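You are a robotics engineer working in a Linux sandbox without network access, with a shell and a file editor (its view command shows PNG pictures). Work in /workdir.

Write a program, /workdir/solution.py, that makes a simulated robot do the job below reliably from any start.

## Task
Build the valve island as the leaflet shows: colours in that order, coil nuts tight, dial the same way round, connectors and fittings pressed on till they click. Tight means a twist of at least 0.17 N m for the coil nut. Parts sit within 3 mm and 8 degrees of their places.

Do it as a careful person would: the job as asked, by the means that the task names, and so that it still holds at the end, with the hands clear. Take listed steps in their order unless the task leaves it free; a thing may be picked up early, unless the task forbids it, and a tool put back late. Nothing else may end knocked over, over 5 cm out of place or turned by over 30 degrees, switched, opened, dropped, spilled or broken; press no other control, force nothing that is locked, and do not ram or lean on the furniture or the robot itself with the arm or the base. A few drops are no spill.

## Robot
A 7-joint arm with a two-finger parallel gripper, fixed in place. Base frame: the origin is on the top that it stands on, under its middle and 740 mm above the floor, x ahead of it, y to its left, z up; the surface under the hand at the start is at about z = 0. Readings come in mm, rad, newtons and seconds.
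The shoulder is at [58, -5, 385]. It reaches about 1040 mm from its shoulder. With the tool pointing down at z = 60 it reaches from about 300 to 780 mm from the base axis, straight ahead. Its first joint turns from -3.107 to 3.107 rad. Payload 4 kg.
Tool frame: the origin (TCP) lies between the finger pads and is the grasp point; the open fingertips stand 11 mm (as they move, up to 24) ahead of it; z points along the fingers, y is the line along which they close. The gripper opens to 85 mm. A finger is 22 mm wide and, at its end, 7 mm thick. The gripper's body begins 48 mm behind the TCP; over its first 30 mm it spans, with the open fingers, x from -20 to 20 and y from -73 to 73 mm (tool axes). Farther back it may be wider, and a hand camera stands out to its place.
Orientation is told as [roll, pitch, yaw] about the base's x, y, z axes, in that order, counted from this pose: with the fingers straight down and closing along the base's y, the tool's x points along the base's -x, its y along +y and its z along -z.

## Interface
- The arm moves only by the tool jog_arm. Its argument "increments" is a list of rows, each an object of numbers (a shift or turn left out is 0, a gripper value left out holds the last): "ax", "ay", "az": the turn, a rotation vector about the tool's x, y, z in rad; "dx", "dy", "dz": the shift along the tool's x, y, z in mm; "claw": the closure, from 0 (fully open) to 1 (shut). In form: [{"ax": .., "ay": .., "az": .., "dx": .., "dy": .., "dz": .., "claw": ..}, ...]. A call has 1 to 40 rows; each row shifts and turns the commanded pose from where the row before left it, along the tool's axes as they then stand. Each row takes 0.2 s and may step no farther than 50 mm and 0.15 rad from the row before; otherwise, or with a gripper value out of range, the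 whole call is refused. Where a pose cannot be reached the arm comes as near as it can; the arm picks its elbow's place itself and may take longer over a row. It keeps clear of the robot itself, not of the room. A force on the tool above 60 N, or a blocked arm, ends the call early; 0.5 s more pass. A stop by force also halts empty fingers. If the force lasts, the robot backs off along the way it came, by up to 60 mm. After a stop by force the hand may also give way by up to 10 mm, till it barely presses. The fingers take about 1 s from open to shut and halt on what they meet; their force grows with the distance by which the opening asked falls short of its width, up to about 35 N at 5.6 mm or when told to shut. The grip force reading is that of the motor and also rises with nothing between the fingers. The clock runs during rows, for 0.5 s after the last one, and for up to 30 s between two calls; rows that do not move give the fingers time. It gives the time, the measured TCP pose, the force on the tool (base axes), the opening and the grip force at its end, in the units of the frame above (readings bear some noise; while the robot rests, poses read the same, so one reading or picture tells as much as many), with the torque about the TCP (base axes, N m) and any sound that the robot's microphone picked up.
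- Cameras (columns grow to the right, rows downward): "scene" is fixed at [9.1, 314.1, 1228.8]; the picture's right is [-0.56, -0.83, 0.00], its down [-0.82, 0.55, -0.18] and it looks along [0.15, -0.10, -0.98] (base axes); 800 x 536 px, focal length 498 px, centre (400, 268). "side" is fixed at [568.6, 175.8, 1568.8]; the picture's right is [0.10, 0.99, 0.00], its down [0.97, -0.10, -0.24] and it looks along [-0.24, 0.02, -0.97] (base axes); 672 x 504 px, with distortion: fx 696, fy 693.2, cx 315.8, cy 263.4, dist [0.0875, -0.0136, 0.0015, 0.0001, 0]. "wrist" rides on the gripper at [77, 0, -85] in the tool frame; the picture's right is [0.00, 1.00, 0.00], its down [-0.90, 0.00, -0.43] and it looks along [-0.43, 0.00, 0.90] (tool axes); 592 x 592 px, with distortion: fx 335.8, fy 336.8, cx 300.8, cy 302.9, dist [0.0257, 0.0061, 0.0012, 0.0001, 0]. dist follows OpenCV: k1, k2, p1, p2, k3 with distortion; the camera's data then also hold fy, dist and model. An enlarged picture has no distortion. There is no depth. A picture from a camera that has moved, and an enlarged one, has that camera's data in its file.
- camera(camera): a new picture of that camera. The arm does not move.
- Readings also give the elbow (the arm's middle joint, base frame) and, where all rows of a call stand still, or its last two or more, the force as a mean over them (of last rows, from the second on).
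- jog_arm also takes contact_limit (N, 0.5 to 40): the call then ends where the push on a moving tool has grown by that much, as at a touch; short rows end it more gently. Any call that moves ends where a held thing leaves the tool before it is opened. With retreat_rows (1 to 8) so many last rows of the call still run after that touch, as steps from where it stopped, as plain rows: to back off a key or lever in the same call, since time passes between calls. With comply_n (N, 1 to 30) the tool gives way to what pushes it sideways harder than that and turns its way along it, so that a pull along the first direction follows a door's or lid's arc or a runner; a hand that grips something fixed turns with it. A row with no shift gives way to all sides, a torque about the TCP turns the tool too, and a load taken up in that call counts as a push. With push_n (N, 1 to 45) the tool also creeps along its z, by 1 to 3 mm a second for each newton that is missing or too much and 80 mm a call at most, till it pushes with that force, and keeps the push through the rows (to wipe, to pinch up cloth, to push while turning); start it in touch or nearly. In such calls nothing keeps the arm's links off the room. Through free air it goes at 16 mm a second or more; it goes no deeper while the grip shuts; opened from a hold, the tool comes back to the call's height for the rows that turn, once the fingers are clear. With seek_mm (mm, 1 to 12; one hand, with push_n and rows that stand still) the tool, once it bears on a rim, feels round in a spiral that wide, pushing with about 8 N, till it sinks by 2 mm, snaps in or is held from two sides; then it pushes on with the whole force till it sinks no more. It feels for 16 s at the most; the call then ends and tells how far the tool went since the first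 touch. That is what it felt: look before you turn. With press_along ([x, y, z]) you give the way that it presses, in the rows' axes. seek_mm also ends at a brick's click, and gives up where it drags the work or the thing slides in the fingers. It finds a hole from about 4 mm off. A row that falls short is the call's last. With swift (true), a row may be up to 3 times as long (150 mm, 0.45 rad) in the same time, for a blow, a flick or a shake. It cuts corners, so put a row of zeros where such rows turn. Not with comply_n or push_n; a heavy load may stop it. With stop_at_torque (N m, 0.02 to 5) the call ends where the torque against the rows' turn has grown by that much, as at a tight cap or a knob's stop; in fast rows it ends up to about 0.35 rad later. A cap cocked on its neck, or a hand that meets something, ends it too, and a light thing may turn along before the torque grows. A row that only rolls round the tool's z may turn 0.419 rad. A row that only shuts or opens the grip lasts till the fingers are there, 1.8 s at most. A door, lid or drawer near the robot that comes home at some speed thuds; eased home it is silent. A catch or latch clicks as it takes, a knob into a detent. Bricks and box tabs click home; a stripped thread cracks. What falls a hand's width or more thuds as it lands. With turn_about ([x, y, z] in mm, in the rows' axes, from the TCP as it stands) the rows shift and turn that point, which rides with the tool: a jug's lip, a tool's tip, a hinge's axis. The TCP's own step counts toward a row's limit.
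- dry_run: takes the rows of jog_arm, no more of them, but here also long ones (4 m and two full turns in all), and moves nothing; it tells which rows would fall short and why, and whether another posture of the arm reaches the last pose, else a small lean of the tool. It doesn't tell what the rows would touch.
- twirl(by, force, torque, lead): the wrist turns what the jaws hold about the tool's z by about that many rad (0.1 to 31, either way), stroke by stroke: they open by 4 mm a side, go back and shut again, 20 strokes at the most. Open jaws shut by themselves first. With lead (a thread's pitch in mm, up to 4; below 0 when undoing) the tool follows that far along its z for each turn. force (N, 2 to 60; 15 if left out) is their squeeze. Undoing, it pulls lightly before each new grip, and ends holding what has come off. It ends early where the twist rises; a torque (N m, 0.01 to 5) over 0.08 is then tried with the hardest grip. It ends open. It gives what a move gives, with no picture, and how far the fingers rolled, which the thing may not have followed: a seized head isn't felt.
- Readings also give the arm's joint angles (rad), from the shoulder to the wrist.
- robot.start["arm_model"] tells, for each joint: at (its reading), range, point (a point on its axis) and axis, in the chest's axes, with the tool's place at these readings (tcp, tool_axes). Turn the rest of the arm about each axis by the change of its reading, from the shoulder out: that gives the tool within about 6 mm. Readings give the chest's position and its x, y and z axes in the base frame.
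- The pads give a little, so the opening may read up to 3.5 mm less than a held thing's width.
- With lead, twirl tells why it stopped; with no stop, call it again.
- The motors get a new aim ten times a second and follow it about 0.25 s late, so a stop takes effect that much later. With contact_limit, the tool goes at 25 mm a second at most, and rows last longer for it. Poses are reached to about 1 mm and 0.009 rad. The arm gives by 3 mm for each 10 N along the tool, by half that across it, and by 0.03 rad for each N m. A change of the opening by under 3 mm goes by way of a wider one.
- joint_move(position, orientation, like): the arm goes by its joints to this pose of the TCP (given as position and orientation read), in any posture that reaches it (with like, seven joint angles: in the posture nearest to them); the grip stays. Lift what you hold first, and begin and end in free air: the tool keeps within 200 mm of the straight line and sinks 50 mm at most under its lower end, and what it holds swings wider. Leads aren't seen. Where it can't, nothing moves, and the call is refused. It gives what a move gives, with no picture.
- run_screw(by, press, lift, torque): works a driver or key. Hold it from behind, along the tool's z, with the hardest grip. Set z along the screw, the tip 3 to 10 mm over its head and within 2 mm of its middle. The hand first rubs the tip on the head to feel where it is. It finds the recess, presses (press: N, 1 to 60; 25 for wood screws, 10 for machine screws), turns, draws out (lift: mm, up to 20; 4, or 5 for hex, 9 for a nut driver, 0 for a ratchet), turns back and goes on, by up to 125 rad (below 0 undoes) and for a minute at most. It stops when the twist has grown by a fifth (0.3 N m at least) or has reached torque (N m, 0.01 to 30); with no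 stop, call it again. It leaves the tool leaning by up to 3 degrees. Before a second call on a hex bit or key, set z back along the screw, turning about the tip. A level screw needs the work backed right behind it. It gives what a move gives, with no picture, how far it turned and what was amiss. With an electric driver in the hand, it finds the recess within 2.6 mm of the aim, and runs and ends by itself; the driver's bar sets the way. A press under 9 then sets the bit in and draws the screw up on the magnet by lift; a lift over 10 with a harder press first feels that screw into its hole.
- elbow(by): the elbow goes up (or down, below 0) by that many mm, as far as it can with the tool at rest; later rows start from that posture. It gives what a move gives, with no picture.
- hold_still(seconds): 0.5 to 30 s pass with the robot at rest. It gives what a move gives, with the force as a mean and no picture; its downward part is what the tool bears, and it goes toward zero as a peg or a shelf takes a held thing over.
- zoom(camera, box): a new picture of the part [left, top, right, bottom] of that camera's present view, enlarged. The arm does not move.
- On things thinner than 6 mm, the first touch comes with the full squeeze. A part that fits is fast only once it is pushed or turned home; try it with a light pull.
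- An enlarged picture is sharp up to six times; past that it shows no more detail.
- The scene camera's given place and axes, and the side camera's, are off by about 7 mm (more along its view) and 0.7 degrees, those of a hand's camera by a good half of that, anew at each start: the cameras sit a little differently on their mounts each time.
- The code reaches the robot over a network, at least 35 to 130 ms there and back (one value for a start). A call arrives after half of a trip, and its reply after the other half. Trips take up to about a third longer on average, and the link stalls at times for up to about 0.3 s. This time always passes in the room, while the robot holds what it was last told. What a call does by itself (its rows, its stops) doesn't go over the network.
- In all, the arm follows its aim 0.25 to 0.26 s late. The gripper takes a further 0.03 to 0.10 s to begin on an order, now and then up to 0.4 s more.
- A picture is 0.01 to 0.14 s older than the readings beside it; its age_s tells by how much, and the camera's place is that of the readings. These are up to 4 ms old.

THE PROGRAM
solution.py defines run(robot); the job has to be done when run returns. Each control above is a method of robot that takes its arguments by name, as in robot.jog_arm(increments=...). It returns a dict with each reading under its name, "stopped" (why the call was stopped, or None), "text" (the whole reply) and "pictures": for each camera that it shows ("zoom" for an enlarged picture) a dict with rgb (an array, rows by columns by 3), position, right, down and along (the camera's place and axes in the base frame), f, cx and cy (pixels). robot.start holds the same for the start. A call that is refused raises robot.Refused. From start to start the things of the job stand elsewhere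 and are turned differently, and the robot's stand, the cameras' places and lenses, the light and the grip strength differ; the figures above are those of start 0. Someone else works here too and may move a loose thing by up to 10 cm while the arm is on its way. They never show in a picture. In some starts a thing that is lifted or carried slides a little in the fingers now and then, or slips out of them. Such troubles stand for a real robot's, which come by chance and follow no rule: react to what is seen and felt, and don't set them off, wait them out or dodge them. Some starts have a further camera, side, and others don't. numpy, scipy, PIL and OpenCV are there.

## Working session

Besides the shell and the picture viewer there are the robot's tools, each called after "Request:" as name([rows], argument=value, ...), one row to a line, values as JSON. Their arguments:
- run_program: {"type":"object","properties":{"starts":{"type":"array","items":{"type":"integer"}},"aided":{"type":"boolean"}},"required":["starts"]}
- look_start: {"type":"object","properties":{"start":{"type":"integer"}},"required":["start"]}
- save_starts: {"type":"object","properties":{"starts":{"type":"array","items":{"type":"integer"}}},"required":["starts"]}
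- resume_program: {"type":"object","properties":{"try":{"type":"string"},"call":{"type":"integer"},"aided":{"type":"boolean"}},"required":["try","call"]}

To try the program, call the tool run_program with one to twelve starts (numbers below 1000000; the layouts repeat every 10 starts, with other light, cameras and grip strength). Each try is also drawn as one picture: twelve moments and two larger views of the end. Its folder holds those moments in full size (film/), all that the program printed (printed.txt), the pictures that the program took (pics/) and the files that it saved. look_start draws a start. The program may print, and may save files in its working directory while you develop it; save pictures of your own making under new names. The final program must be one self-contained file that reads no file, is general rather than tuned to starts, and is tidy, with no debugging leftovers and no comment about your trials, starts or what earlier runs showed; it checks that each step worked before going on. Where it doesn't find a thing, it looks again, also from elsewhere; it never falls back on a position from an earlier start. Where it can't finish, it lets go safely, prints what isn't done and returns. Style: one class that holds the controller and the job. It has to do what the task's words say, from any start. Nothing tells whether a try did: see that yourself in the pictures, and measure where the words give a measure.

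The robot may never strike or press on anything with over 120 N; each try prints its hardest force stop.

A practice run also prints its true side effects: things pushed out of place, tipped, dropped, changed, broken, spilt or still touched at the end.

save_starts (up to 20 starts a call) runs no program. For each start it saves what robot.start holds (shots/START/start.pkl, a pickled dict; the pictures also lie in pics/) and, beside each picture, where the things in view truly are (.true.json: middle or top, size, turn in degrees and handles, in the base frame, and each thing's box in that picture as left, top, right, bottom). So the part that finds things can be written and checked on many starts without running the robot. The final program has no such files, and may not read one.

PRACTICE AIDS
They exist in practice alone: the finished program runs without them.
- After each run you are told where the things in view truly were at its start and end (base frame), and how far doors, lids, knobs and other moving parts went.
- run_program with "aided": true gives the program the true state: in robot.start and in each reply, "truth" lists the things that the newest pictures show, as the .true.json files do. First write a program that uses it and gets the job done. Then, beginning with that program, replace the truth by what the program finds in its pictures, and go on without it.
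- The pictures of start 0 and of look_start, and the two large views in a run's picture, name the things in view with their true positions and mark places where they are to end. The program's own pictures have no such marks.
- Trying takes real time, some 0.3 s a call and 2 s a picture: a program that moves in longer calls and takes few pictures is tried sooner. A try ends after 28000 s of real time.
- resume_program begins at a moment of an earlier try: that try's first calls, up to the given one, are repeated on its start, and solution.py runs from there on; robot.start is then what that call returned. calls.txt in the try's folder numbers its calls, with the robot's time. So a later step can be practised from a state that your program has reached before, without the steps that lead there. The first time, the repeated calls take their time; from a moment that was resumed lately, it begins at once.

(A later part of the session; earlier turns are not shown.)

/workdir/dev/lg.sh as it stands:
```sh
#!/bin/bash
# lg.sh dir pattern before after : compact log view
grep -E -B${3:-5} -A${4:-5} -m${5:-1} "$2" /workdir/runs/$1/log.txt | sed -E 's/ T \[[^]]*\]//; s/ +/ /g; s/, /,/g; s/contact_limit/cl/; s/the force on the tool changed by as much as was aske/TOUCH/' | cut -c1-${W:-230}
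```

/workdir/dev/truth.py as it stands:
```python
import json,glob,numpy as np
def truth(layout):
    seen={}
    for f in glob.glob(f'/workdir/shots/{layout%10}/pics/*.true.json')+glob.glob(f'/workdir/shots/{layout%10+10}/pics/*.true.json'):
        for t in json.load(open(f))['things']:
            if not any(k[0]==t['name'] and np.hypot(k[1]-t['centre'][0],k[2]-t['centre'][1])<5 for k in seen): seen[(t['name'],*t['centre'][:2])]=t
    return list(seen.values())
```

View /tmp/m.png

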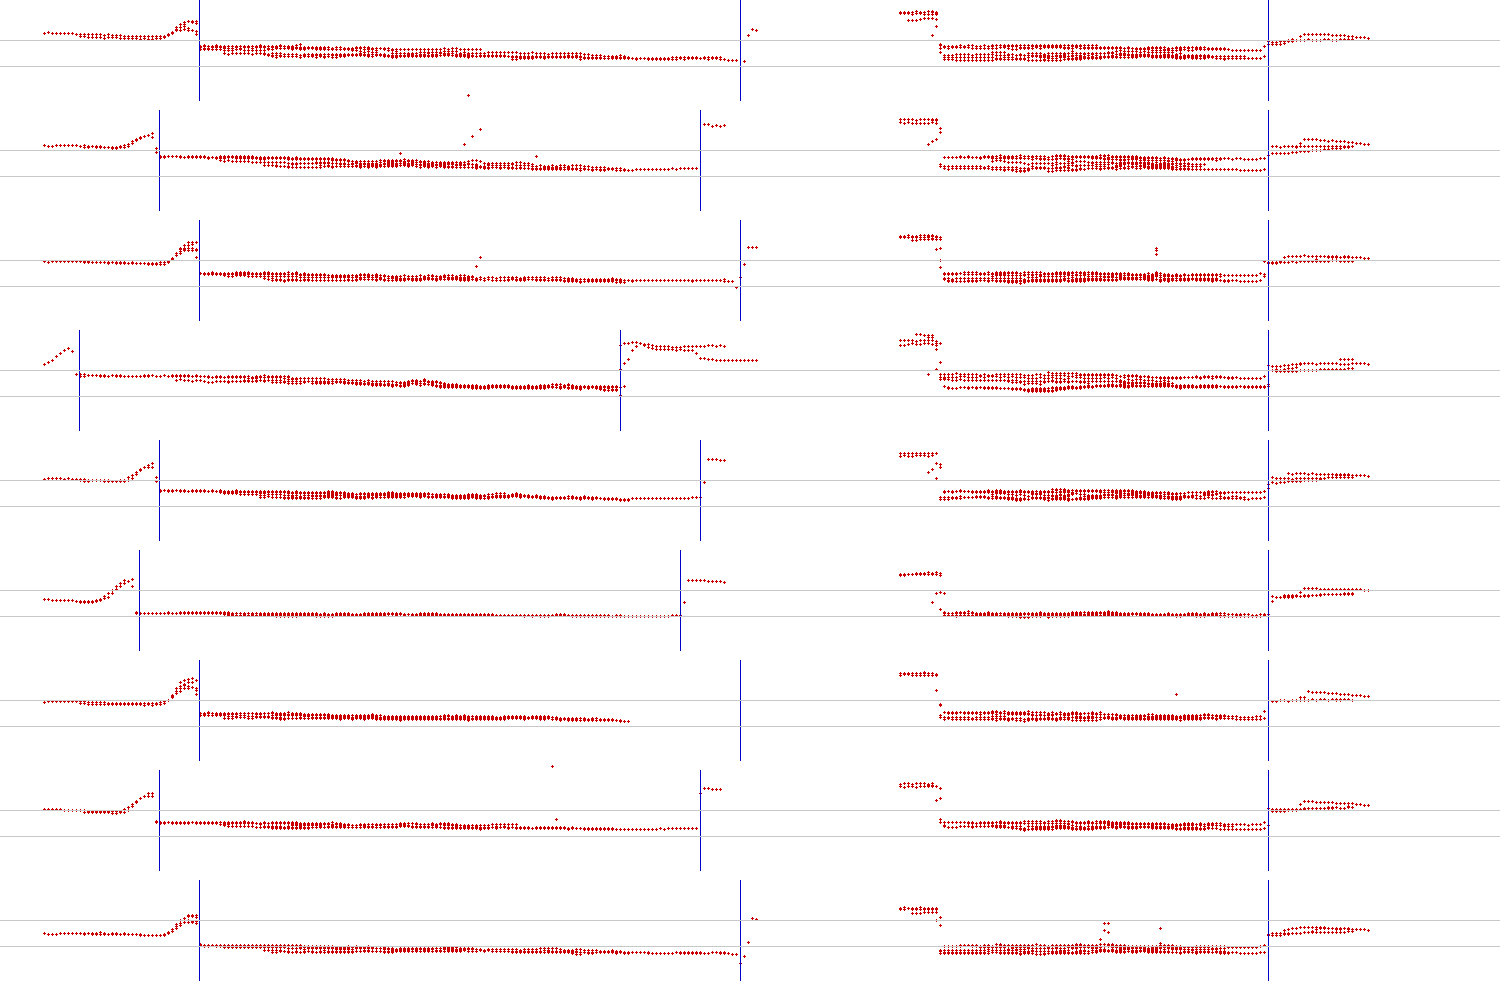

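```bash
cd /workdir
grep -E "^(=====|over|fastened|click|in hand|PRINT|seated)|heard" runs/018_start42/log.txt | sed -n "/===== ('connector/,\$p" | sed -E 's/ +/ /g; s/wide.*//' | grep -vE "^ [0-9]" | cut -c1-90 | paste -sd'|' | sed 's/=====/\n/g' | cut -c1-1500 | sed -E 's/in hand \[[^]]*\] [0-9.]+ \|//g'; grep -h "fastened False" runs/018_start4[0-9]/log.txt | awk '{print $3}' | tr '\n' ' '
```

```text
 ('connector', None) 1527.5 1440|over [ -0.25 0.33 -11.2 0.13 0.09 0.13]|fastened False 8.3 [-0.3, -0.4, 0.1]|over [ 0.07 -0.16 -11.9 -0.27 -0.11 0.2 ]|fastened False 7.7 [-0.8, 0.5, -0.1]|over [ 0.99 0.83 -12.6 0.12 0.06 -0.27]|fastened False 8.8 [0.6, -1.3, 1.1]|PRINT connector: it lies badly in the fingers|over [ 0.28 0.69 -11.12 0.01 0.07 -0.06]|fastened False 8.4 [-2.0, 1.9, -0.3]|over [ -0.24 0.52 -12.11 0.05 0.02 -0.03]|fastened False 8.1 [0.6, 1.1, -0.3]|over [ 0.17 -0.03 -11.41 0.09 -0.03 -0.08]|fastened False 8.5 [-2.8, 0.4, 1.5]|over [ 2.37 0.88 -10.72 -0.17 -0.11 0.42]|fastened False 8.5 [-3.0, 1.4, 2.6]|over [ 0.56 1.5 -11.5 0.02 0.26 -0.23]|fastened False 8.3 [-3.3, 0.7, 1.1]|over [ 0.91 0.02 -11.1 -0.01 0.33 0.3 ]|fastened False 8.6 [-0.8, -0.1, 0.2]|PRINT connector: it does not go into its seat|in 
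 ('connector', None) 1773.1 1805|over [ 0.61 -0.23 -12.37 -0.07 -0.14 0.03]|fastened False 7.6 [-0.1, 0.8, -0.4]|over [ 0.2 -0.51 -12.15 0.28 0.05 0.06]|click 0.4435358362024999 [-1.7, -1.7, 8.7]|fastened True 0.3 [1.1, 1.9, 0.1]|seated [-0.01 -0.06 0.71 0. 0. -1.1 ] 0.8|
 ('connector', None) 1839.1 1882|over [ -0.28 0.27 -12.5 0.11 0.33 0.1 ]|click -0.2977907940774571 [1.3, -2.8, 9.1]|fastened True -0.4 [6.7, -4.0, -0.7]|seated [-0.01 -0.03 0.72 0. 0. -0.16] 0.8|
 ('connector', None) 1894.5 1941|over [ -0.34 -0.5 -12.2 -0.06 0.03 -0.22]|click 0.39844938050134715 [-3.8, 1.1, 8.7]|fastened True 0.3 [-2.2, 1.5, -2.5]|seated [ 0. 0.01 0.82 0. 0. -0.26] 0.88|
 ('silencer', None) 1961.2 2012|over [ 0.58 -0.19 -12.7 0.17 0. 0.18]|fastened False 9.8 [-0.1, 0.0, -0.4]|over [ -1.18 -0.39 -11.59 -0.31 -0. 0.18]|click 0.4033061222541363 [1.0, 2.5, 6.7]|fastened True 0.4 [0.9, 3.2, -0.8]|seated [ 0.07 -0.02 0.54 0. 0. 0. ] 0.55|
 ('silencer', None) 2015.2 2063|over [ -0.62 -0.32 -12.75 -0.05 -0.05 0. ]|click 0.43662829987098917 [0.3, -0.3, -0.1]|fastened True 0.4 [0.9, -0.9, 0.8]|seated [ 0.05 -0.03 0.76 0. 0. 0. ] 0.79|
 ('cap', None) 2056.3 2107|over [ -3.36 -0.22 -12.95 -0.08 0.22 -0.11]|click 0.48287490457832405 [0.1, 0.4, 8.3]|fastened True 0.4 [-0.6, -2.4, -0.7]|seated [ 0.01 -0.04 -0.21 0. 0. 0. ] 0.73|
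 ('gauge', None) 2107.6 2147|over [ -1.15 0.99 -13.56 0.12 0.19 0.18]|click 0.5993504529975127 [0.7, 2.9, -3.7]|fastened True 0.6 [1.4, 2.1, -2.5]|seated [ 0.01 0.02 -0.49 0. 0. 0.28] 0.87|PRINT The valve island is built.
9.0 9.8 8.3 7.7 8.8 8.4 8.1 8.5 8.5 8.3 8.6 7.6 9.8 18.1 18.1 17.9 17.9 17.9 17.8 18.6 18.3 18.4 18.3 17.9 18.2 18.2 18.1 18.2 18.1 17.9 18.0 18.4 18.4 18.3 17.8 17.7 17.8 13.8 13.9 13.7 14.0 13.9 14.0 13.9 13.9 14.0 14.0 14.0 13.9 13.7 
```

```bash
cd /workdir; cat dev/e3.py | head -12; grep -E -B3 "^===== \('nut" runs/018_start43/log.txt | head -5 | cut -c1-120; grep -E -m1 -B4 "twirl" runs/018_start43/log.txt | cut -c1-150;  grep -E -m1 -A28 "^===== \('connector" runs/018_start40/log.txt | cut -c1-150 | tail -12; grep -m1 -A6 "joints allow" -r runs/0*/log.txt | head -3 | cut -c1-200
```

```text
def run(robot): start(robot, job)
_init = ValveIslandBuilder.__init__
def resumed_init(self, robot):
    if 'wrist' not in robot.start.get('pictures', {}):
        robot.start['pictures'] = robot.camera(camera='wrist')['pictures']
    if 'arm_model' not in robot.start: robot.start['arm_model'] = ARM
    _init(self, robot)
ValveIslandBuilder.__init__ = resumed_init
def press(b, goal, first):
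    b.glide(shift(z=first) @ goal, 5)
    b.glide(shift(z=-1) @ goal, 2, contact_limit=4)
    log('height', b.pose[2, 3] - goal[2, 3])
   399 jog_arm 4  t 711.8 [297.4, -152.1, 144.5] [0.0, -0.011, -3.138] F [-0.5, -0.7, -0.9] T [0.01, -0.01, 0.01] gap 36
   400 hold_still 0 {'seconds': 0.5} t 712.8 [297.5, -152.2, 144.2] [-0.001, -0.011, -3.14] F [-0.7, 0.1, 0.6] T [0.0, 0
seated [ 0.02 -0.04 -0.31  0.    0.   -0.05] 0.9
===== ('nut', None) 712.8 613
in hand [ 0.08  0.06 -0.   -0.05 -0.18 -0.  ] 0.84 wide [-0.33  0.41 -1.   -0.45 -1.45 -0.03] 0.87 gap 23.6
   426 jog_arm 3 {'contact_limit': 6} t 757.8 [301.2, 10.2, 134.0] [0.002, -0.003, 3.14] F [-0.8, -0.1, -0.5] T [-0.02, 0.01, 0.02] gap 23.6 31.2 q [0
over [ -0.24  -0.35 -12.59  -0.05   0.1    0.02]
   427 jog_arm 9 {'contact_limit': 4} t 759.6 [301.1, 10.1, 129.1] [0.002, -0.005, 3.14] F [-0.4, -0.1, 1.3] T [0.03, -0.01, -0.02] gap 23.6 30.5 q [0
   428 twirl 0 {'by': 20, 'force': 15, 'torque': 0.23, 'lead': 1.25} t 821.3 [302.5, 10.2, 127.1] [0.0, 0.007, -1.116] F [0.6, -0.6, 0.6] T [0.02, 0.0
   480 jog_arm 1  t 1512.0 [172.1, 212.0, 30.7] [-0.002, -0.237, -2.035] F [0.5, -0.2, 0.4] T [-0.01, -0.04, -0.02] gap 22.2 39.8 q [1.09, 0.9, 0.01, 
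   481 jog_arm 6  t 1513.8 [178.4, 224.9, 88.7] [-0.002, -0.237, -2.035] F [-0.2, -0.7, -0.2] T [0.01, 0.0, -0.02] gap 22.2 0.0 q [1.09, 0.72, 0.01, 2
   482 joint_move 0  t 1515.0 [178.9, 225.5, 130.1] [-0.002, -0.237, -2.035] F [-0.5, -0.3, -0.6] T [-0.02, -0.01, 0.0] gap 22.2 39.9 q [1.09, 0.6, 0.
   483 joint_move 0  t 1517.8 [274.8, 310.7, 133.8] [0.0, -0.236, -3.141] F [0.3, -0.5, -0.7] T [0.02, -0.01, -0.01] gap 22.2 39.9 q [0.74, 0.7, -0.11
   484 hold_still 0 {'seconds': 0.5} t 1518.9 [274.5, 310.6, 133.8] [0.0, -0.236, -3.14] F [0.0, -0.1, -0.7] T [0.0, -0.04, 0.0] gap 22.2 40.1 q [0.75
in hand [ 0.05 -0.06  0.    0.11 -0.11  0.05] 0.91 wide [-0.84 -0.05 -0.95  0.25 -0.73  0.15] 0.93 gap 22.2
   486 jog_arm 4 {'contact_limit': 6} t 1521.2 [274.5, 310.2, 118.7] [0.0, -0.236, -3.14] F [0.2, 0.7, 0.5] T [0.0, 0.0, 0.02] gap 22.2 39.4 q [0.74, 
over [ -3.01  -0.27 -11.63   0.01   0.16   0.04]
   487 jog_arm 7 {'contact_limit': 4} t 1522.9 [274.9, 310.2, 112.7] [0.0, -0.236, -3.14] F [0.9, -0.4, -0.1] T [-0.01, -0.03, 0.02] gap 22.2 40.0 q [
   488 jog_arm 1  t 1523.7 [274.9, 310.2, 112.7] [0.0, -0.236, -3.14] F [-0.5, 0.0, 1.7] T [-0.02, 0.05, 0.02] gap 22.2 40.2 q [0.74, 0.74, -0.11, 1.9
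   489 jog_arm 1  t 1524.5 [274.9, 310.2, 112.7] [0.0, -0.236, -3.14] F [-1.0, -1.5, 5.3] T [-0.05, 0.04, -0.01] gap 22.2 40.1 q [0.74, 0.74, -0.11, 1
   490 jog_arm 1  t 1525.3 [274.9, 310.2, 112.4] [0.0, -0.238, -3.14] F [-1.4, -0.3, 7.5] T [-0.04, 0.06, 0.02] gap 22.2 39.8 q [0.74, 0.75, -0.11, 1.
runs/007_start0/log.txt:joints allow a turn about the tool's z of: [4.014, -3.665]
runs/007_start0/log.txt-chest position: [0.1, 0.1, 384.9]
runs/007_start0/log.txt-chest axes: [[1.0, 0.0, 0.0], [0.0, 1.0, 0.0], [0.0, 0.0, 1.0]]
```

```bash
cd /workdir; ls; ls dev; wc -l dev/p*.py
```

```text
__pycache__
dev
m1.png
m2.png
pics
runs
shots
solution.py
start0
ba.py
ba2.py
ba3.py
base0.py
base1.py
cal0.pkl
cal0.py
chroma.py
core.py
e1.py
e2.py
e3.py
e4.py
feat.py
full.py
grip.py
harness.py
k0.py
kin.py
leaflets.pkl
lg.sh
mk.sh
mock.py
mont.py
off.py
ortho.py
p1.py
p2.py
p3.py
p3_old.py
p4.py
pfit.py
sol_017.py
stand.py
tplan.py
tri.py
truth.py
  365 dev/p1.py
  306 dev/p2.py
  301 dev/p3.py
  210 dev/p3_old.py
  339 dev/p4.py
   41 dev/pfit.py
 1562 total
```

```bash
cd /workdir; cat dev/p1.py
```

```text
"""Builds the valve island that the leaflet shows, guided by the wrist camera and by touch.

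Lengths are in mm, angles in rad, poses are 4 x 4 matrices. A part's frame has its origin at the
foot of the hole or socket it is mounted by, z up and x toward the back of the island.
"""
from functools import lru_cache
from itertools import islice, permutations, product
from types import SimpleNamespace as Rec

import cv2
import numpy as np
from numpy import pi
from numpy.linalg import inv, norm
from scipy.optimize import least_squares
from scipy.spatial.transform import Rotation


# ---------------------------------------------------------------- geometry

def shift(x=0.0, y=0.0, z=0.0):
    pose = np.eye(4)
    pose[:3, 3] = x, y, z
    return pose


def turn(x=0.0, y=0.0, z=0.0):
    pose = np.eye(4)
    pose[:3, :3] = cv2.Rodrigues(np.array([x, y, z], float))[0]
    return pose


def frame(x_axis, y_axis, z_axis, origin):
    return np.vstack([np.column_stack([x_axis, y_axis, z_axis, origin]), [0, 0, 0, 1]])


def flat(x, y, yaw, z=0.0):
    return shift(x, y, z) @ turn(z=yaw)


def nudge(step):
    return shift(*step[:3]) @ turn(*step[3:])


def carry(pose, points):
    return np.asarray(points, float) @ pose[:3, :3].T + pose[:3, 3]


def rotvec(pose):
    return Rotation.from_matrix(pose[:3, :3]).as_rotvec()


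def yaw_of(pose):
    return np.arctan2(pose[1, 0], pose[0, 0])


def tilt_of(pose):
    return np.arccos(np.clip(pose[2, 2], -1, 1))


def apart(a, b):
    """Distance and angle between two poses."""
    return norm(a[:3, 3] - b[:3, 3]), norm(rotvec(inv(a) @ b))


def wrap(angle):
    return (angle + pi) % (2 * pi) - pi


def box(x, y, z, pose=np.eye(4)):
    """A box given by its extents along the axes of a pose."""
    low, high = np.sort([x, y, z], axis=1).T
    middle = pose @ shift(*(low + high) / 2)
    half = (high - low) / 2
    corners = carry(middle, half * np.array(list(product((-1, 1), repeat=3))))
    return Rec(round=False, frame=middle, back=inv(middle), half=half, corners=corners)


def drum(radius, z, top_radius=None, pose=np.eye(4)):
    """A cylinder or blunt cone round the z axis of a pose."""
    radii = np.array([radius, top_radius or radius], float)
    solid = box((-radii.max(), radii.max()), (-radii.max(), radii.max()), z, pose)
    solid.round, solid.radii = True, radii
    solid.corners = np.vstack([circle(r, h, pose, 20)[0] for r, h in zip(radii, z)])
    return solid


def moved(solid, pose):
    middle = pose @ solid.frame
    return Rec(**{**vars(solid), "frame": middle, "back": inv(middle), "corners": carry(pose, solid.corners)})


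def distance(solid, points):
    """Signed distance of points from a solid."""
    local = carry(solid.back, points)
    over = np.abs(local) - solid.half
    if solid.round:
        radius = np.interp(local[..., 2], [-solid.half[2], solid.half[2]], solid.radii)
        over = np.stack([np.hypot(local[..., 0], local[..., 1]) - radius, over[..., 2]], -1)
    return norm(np.maximum(over, 0), axis=-1) + np.minimum(over.max(-1), 0)


def skin(solid, spacing):
    """Points spread over a solid's surface."""
    axes = [np.linspace(-h, h, int(2 * h / spacing) + 2) for h in solid.half]
    grid = np.stack(np.meshgrid(*axes), -1).reshape(-1, 3)
    grid = grid[np.isclose(np.abs(grid), solid.half).any(1)]
    if solid.round:
        grid[:, :2] /= np.maximum(norm(grid[:, :2], axis=1, keepdims=True) / solid.half[0], 1)
    return carry(solid.frame, grid)


def hides(solid, points, eye):
    """Which points lie behind a solid as seen from the eye."""
    normals, limits = np.vstack([np.eye(3), -np.eye(3)]), np.tile(solid.half, 2)
    if solid.round:
        angles = np.arange(32) * pi / 16
        slope = (solid.radii[0] - solid.radii[1]) / (2 * solid.half[2])
        normals = np.vstack([normals, np.c_[np.cos(angles), np.sin(angles), np.full(32, slope)]])
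        limits = np.r_[limits, np.full(32, solid.radii.mean())]
    start = carry(solid.back, points)
    room = limits - 0.15 - start @ normals.T
    rate = (carry(solid.back, eye) - start) @ normals.T
    cut = room / np.where(np.abs(rate) < 1e-9, 1e-9, rate)
    enter = np.where(rate < -1e-9, cut, 0).max(1)
    return enter < np.where(rate >= -1e-9, cut, 1).min(1)


def circle(radius, z, pose=np.eye(4), count=None):
    """Points and tangents along a circle."""
    angles = np.linspace(0, 2 * pi, count or max(20, int(4 * radius)), endpoint=False)
    cos, sin, one = np.cos(angles), np.sin(angles), np.ones_like(angles)
    return carry(pose, np.c_[radius * cos, radius * sin, z * one]), np.c_[-sin, cos, 0 * one] @ pose[:3, :3].T


def segment(a, b, spacing=1.6):
    """Points and tangents along a straight edge."""
    a, b = np.array(a, float), np.array(b, float)
    count = max(3, int(norm(b - a) / spacing))
    steps = (np.arange(count)[:, None] + 1) / (count + 1)
    return a + steps * (b - a), np.tile((b - a) / norm(b - a), (count, 1))


def edges_of(solid, eye):
    """A solid's edges and, if it is round, its outline as seen from the eye."""
    if not solid.round:
        return [segment(solid.corners[i], solid.corners[i | bit])
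                for i in range(8) for bit in (1, 2, 4) if not i & bit]
    heights = -solid.half[2], solid.half[2]
    found = [circle(r, h, solid.frame) for r, h in zip(solid.radii, heights)]
    x, y, z = carry(solid.back, eye)
    radius = solid.radii.mean() + (solid.radii[1] - solid.radii[0]) * z / (2 * solid.half[2])
    if np.hypot(x, y) > 1.3 * abs(radius):
        for side in (-1, 1):
            angle = np.arctan2(y, x) + side * np.arccos(radius / np.hypot(x, y))
            ends = [(r * np.cos(angle), r * np.sin(angle), h) for r, h in zip(solid.radii, heights)]
            found.append(segment(*carry(solid.frame, ends)))
    return found


# ---------------------------------------------------------------- the robot

DOWN = turn(y=pi)                       # fingers down, closing along y
SHOULDER = np.array([60.0, 0.0, 385.0])
HAND_LENGTH, UPPER_ARM, FOREARM, LINK_RADIUS = 309.5, 420.8, 314.3, 50.0
WRIST_REACH = 243.0, 725.0              # least and greatest distance of the wrist from the shoulder
FULLY_OPEN = 85.0
MAST = [drum(30, (100, 900), pose=shift(-58, 175)), box((-75, 38), (122, 230), (772, 890))]
STAND = MAST + [box((-90, 122), (-131, 218), (68, 101)), drum(120, (0, 14)), drum(52, (100, 430), pose=shift(60))]


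def fingertip(gap):
    """How far the fingertips stand ahead of the TCP at an opening."""
    return np.interp(gap, [0, 17, 25, 35, 43, 54, 65, 75, 85],
                     [24.0, 24.2, 23.9, 23.2, 22.2, 20.4, 17.9, 14.8, 10.9])


def fingers(gap):
    """Boxes round both fingers and the palm, in the tool frame."""
    tip, inner, elbow = fingertip(gap), gap / 2, 63 + 0.15 * gap
    pieces = [(11, inner, inner + 7.3, tip - 38, tip), (8, inner + 7, inner + 14, tip - 46, tip - 6.5),
              (19.5, inner - 1, inner + 15, tip - 58, tip - 39), (14, inner + 14, inner + 34, tip - 58, tip - 46),
              (19.5, inner - 4, (inner + 40 + elbow) / 2, tip - 72, tip - 58),
              (19.5, 0.3 * inner, elbow, -84, tip - 72)]
    return [box((-wide, wide), (side * y0, side * y1), (z0, z1))
            for side in (-1, 1) for wide, y0, y1, z0, z1 in pieces] + [box((-20, 20), (-25, 25), (-75, -48))]


HAND_BODY = [box((-20, 20), (-72, 72), (-100, -84)), drum(43, (-145, -98)), box((-55, -30), (-13, 13), (-125, -85)),
             box((58, 99), (-14, 14), (-120, -83)), box((0, 78), (-46, 46), (-190, -135)), drum(48, (-350, -145))]


@lru_cache(None)
def hand_points(gap, fine=True):
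    """Points over the whole hand at an opening, in the tool frame."""
    spacing = 4 if fine else 14
    return np.vstack([skin(solid, spacing) for solid in fingers(gap)]
                     + [skin(solid, spacing + norm(solid.half) / 7) for solid in HAND_BODY])


def clearance(points, solids, enough=30):
    """The least distance of points from solids, up to what is enough."""
    low, high = points.min(0), points.max(0)
    for solid in solids:
        own_low, own_high = solid.corners.min(0) - max(enough, 0), solid.corners.max(0) + max(enough, 0)
        if (own_low < high).all() and (own_high > low).all():
            near = points[((points > own_low) & (points < own_high)).all(1)]
            enough = min(enough, distance(solid, near).min(initial=enough))
    return enough


def straight(start, goal, step):
    """Tool poses in small steps along a straight line."""
    count = int(max(np.divide(apart(start, goal), (step, 0.13)))) + 1
    way, spin = goal[:3, 3] - start[:3, 3], rotvec(inv(start) @ goal)
    return [shift(*way * part) @ start @ turn(*spin * part) for part in np.arange(1, count + 1) / count]


def over_table(bearing, radius, height=350.0):
    """A tool pose with the fingers down and the camera on the far side of the hand."""
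    return shift(*SHOULDER[:2]) @ turn(z=bearing) @ flat(radius, 0, pi, height) @ DOWN


def arm_of(start):
    """The arm's joints and its tool, in the base frame."""
    model, chest = start["arm_model"], frame(*start["chest axes"], start["chest position"])
    axes = np.array(model["axis"]) @ chest[:3, :3].T
    return Rec(at=np.array(model["at"]), range=np.array(model["range"]), points=carry(chest, model["point"]),
               axes=axes / norm(axes, axis=1, keepdims=True), tool=chest @ frame(*model["tool_axes"], model["tcp"]))


def tool_at(arm, joints):
    """The tool's pose at joint angles, and how it moves with each of them."""
    chain, axes, points = np.eye(4), [], []
    for axis, point, angle in zip(arm.axes, arm.points, joints - arm.at):
        axes.append(chain[:3, :3] @ axis)
        points.append(carry(chain, point))
        link = turn(*axis * angle)
        link[:3, 3] = point - link[:3, :3] @ point
        chain = chain @ link
    tool = chain @ arm.tool
    return tool, np.c_[np.cross(axes, tool[:3, 3] - points), axes].T


def upright_posture(pose):
    """Rough joint angles for a tool pose with the elbow straight up, or None if the wrist cannot be there."""
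    x, y, z = pose[:3, 3] - HAND_LENGTH * pose[:3, 2] - SHOULDER
    span, bearing = np.sqrt(x * x + y * y + z * z), np.arctan2(y, x)
    if not WRIST_REACH[0] < span < WRIST_REACH[1] or abs(bearing) > 2.3:
        return None
    elbow = np.arccos((span ** 2 - UPPER_ARM ** 2 - FOREARM ** 2) / (2 * UPPER_ARM * FOREARM))
    shoulder = np.arccos(z / span) - np.arcsin(FOREARM * np.sin(elbow) / span)
    local = turn(z=-bearing) @ pose
    pitch = pi - np.arctan2(local[0, 2], -local[2, 2])
    twist = np.arctan2(local[1, 0] + local[0, 1], local[0, 0] - local[1, 1])
    return np.array([bearing, shoulder, 0, elbow, 0, pitch - shoulder - elbow, twist])


def clear_of_mast(joints, pose, margin=20):
    """Whether the upper arm and the forearm keep a margin from the robot's mast."""
    bearing, lean = joints[:2]
    elbow = SHOULDER + UPPER_ARM * np.array([np.sin(lean) * np.cos(bearing), np.sin(lean) * np.sin(bearing), np.cos(lean)])
    links = np.vstack([np.linspace(elbow, end, 16) for end in (SHOULDER, pose[:3, 3] - HAND_LENGTH * pose[:3, 2])])
    return all(distance(solid, links).min() > LINK_RADIUS + margin for solid in MAST)


def solve_joints(arm, pose, wanted, stiffness):
    """The joint angles that reach a tool pose and lie nearest to the wanted ones, or None."""
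    joints, weights, pull = wanted.copy(), np.array([1, 1, 1, 300, 300, 300]), np.diag(stiffness)
    for _ in range(25):
        tool, slopes = tool_at(arm, joints)
        miss = np.r_[pose[:3, 3] - tool[:3, 3], rotvec(pose @ inv(tool))] * weights
        step = np.linalg.lstsq(np.vstack([slopes * weights[:, None], pull, 0.7 * np.eye(7)]),
                               np.r_[miss, pull @ (wanted - joints), np.zeros(7)], rcond=None)[0]
        joints += step * min(1, 0.3 / (np.abs(step).max() + 1e-9))
        if np.abs(step).max() < 2e-3:
            break
    return joints if norm(miss) < 1 else None


def posture_for(arm, pose, near=None):
    """Joint angles for a tool pose, near the given ones or with the elbow up, swung clear of the mast; or None."""
    upright = upright_posture(pose)
    if upright is None or upright[1] < 0.08:
        return None
    wanted = upright if near is None else near
    needed = [0.3, 0.2, 1.9, 0.002, 1.2, 0.05, 0.08] if near is None else 0
    for swing in (0, 0.3, 0.6, 0.9):
        stiffness = [2 if swing else 0.6, 0.2, 1.2, 0.2, 1, 0.2, 0.4 + 4 * max(abs(wanted[6]) - 2.2, 0)]
        joints = solve_joints(arm, pose, wanted - swing * np.array([1, 0, 1, 0, 0, 0, 0]), stiffness)
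        if joints is None or (np.minimum(joints - arm.range[:, 0], arm.range[:, 1] - joints) <= needed).any():
            return None
        if clear_of_mast(joints, pose, 32):
            return joints
    return None


# ---------------------------------------------------------------- the parts and the island

def outline(x, y, z, pose=np.eye(4)):
    """The edges of a printed rectangle."""
    corners = carry(pose, [(x[0], y[0], z), (x[1], y[0], z), (x[1], y[1], z), (x[0], y[1], z)])
    return [segment(a, b, 0.8) for a, b in zip(corners, np.roll(corners, 1, 0))]


FORWARD = turn(y=-pi / 2)               # z toward the front of the island
ENDWAYS, ANY_WAY = (pi, 0.0), tuple(np.arange(24) * pi / 12)

# solids and marks: what the camera sees of it; width: between the fingers; tips: x and z of the
# fingertips on it; grips: the ways round it can be held; alike: turns that leave it the same;
# entry: how far over its seat it meets the stud, plug or nipple; lean: how far the hand may lean on it.
PARTS = {
    "body": Rec(solids=[box((-46.9, 18.8), (-14.85, 14.85), (0, 24)), drum(4.5, (47, 49.2), pose=shift(z=12.2) @ FORWARD)],
                marks=[circle(4.5, 24, count=40), circle(3.5, 24, shift(-32), 30)],
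                width=30, tips=[(-22, 10), (-28, 10), (-33, 10)], grips=ENDWAYS, alike=(0,), entry=63, lean=0.33),
    "coil": Rec(solids=[box((-17, 16.9), (-13.8, 13.8), (0, 29.9)), box((-47, -17), (-13.7, 13.7), (0, 13.7)),
                        box((-35.7, -30.5), (-5, 5), (13.7, 22.6))],
                marks=[circle(4.4, 29.9, count=40)],
                width=28, tips=[(-5, 10), (-2, 16)], grips=ENDWAYS, alike=(0,), entry=39, lean=0.33),
    "nut": Rec(solids=[drum(11.45, (0, 14))], marks=[circle(4.3, 14, count=40)],
               width=23.5, tips=[(0, 2.5), (0, 5)], grips=(pi,), alike=ANY_WAY, entry=9, lean=0.035),
    "connector": Rec(solids=[box((-10.9, 10.9), (-10.9, 10.9), (0, 26)), drum(5.9, (10.9, 19), 4.3, shift(z=17) @ FORWARD)],
                     marks=[circle(3.4, 26)],
                     width=22, tips=[(0, 7), (0, 12)], grips=ENDWAYS, alike=(0,), entry=9, lean=0.33),
    "silencer": Rec(solids=[drum(9.4, (0, 12.2)), drum(9.1, (12.2, 32.3), 7.6)], marks=[],
                    width=19, tips=[(0, 3), (0, 7)], grips=(pi,), alike=ANY_WAY, entry=10, lean=0.33),
    "cap": Rec(solids=[drum(9.9, (0, 20)), drum(11.3, (20, 23.6))], marks=[],
               width=22.5, tips=[(0, 8), (0, 13)], grips=(pi,), alike=ANY_WAY, entry=10, lean=0.33),
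    "gauge": Rec(solids=[drum(10.6, (0, 13.9)), drum(18.9, (13.9, 29.4))],
                 marks=[circle(17.1, 29.4), *outline((-13.6, -9.6), (-4, 4), 29.4),
                        *outline((2, 12.4), (-0.6, 0.6), 29.4, turn(z=0.75 * pi))],
                 width=38, tips=[(0, 13), (0, 17)], grips=ANY_WAY, alike=(0,), entry=10, lean=0.33),
}
for _part in PARTS.values():
    _part.points = np.vstack([skin(solid, 5) for solid in _part.solids])
    _part.middle = (_part.points.min(0) + _part.points.max(0)) / 2
    _part.radius = norm(_part.points - _part.middle, axis=1).max()

# The island's frame lies on the table, under the stud of station 1.
DECK, STUD_TOP, SHOULDER_TOP = 38.0, 101.0, 41.6
STATIONS = [0.0, -54.0, -108.0, -162.0]
STACK = [("coil", 0, 24), ("nut", 0, 54), ("connector", -33, 38)]       # on each body: kind, x, height over the deck
PORTS = np.array([(x, y, DECK + 0.3) for y in STATIONS for x in (15, -17)])
NIPPLES = np.array([(x, y, SHOULDER_TOP) for x, y in ((10, -218), (-38, -218), (-40, -278), (6, -278))])
MANIFOLD = [box((-66, 38), (-346, 62), (0, 9)), box((-59, 31), (-310, 30), (0, DECK)), box((-70, -59), (-182, 20), (10, 30))]
MANIFOLD += [drum(4, (DECK, STUD_TOP), pose=shift(y=y)) for y in STATIONS]
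MANIFOLD += [drum(3, (DECK, 68), pose=shift(-32, y)) for y in STATIONS]
MANIFOLD += [drum(radius, (DECK, top), pose=shift(x, y)) for x, y, _ in NIPPLES for radius, top in ((10.5, SHOULDER_TOP), (5, 52))]


# The leaflet's frame lies on the table under the middle of its foot. On its page, x runs right and y up.
PAGE = turn(z=-pi / 2) @ turn(x=pi / 3)
LEAFLET = Rec(solids=[box((-212.5, 212.5), (0, 301), (-3, 0), PAGE)], marks=[])
LEAFLET_ROOM = [box((-217, 217), (-3, 305), (-12, 3), PAGE), box((-217, 217), (0, 240), (-135, 0), PAGE)]
DRAWN_BODIES = np.array([(-40 + 15 * station, 56.3 - 3.1 * station, 0) for station in range(4)])
DRAWN_NIPPLES = np.array([(92.5 - 0.3085 * y, 50.5 + 0.3085 * x, 0) for x, y, _ in NIPPLES])


def hold_of(part, tip, way, lean):
    """The tool's pose in a part's frame, leaning about the line along which the fingers close."""
    return shift(tip[0], 0, tip[1]) @ turn(z=way) @ turn(y=lean) @ DOWN @ shift(z=-fingertip(part.width))


def title(name):
    kind, colour = name
    return f"{colour} {kind}" if colour else kind
```

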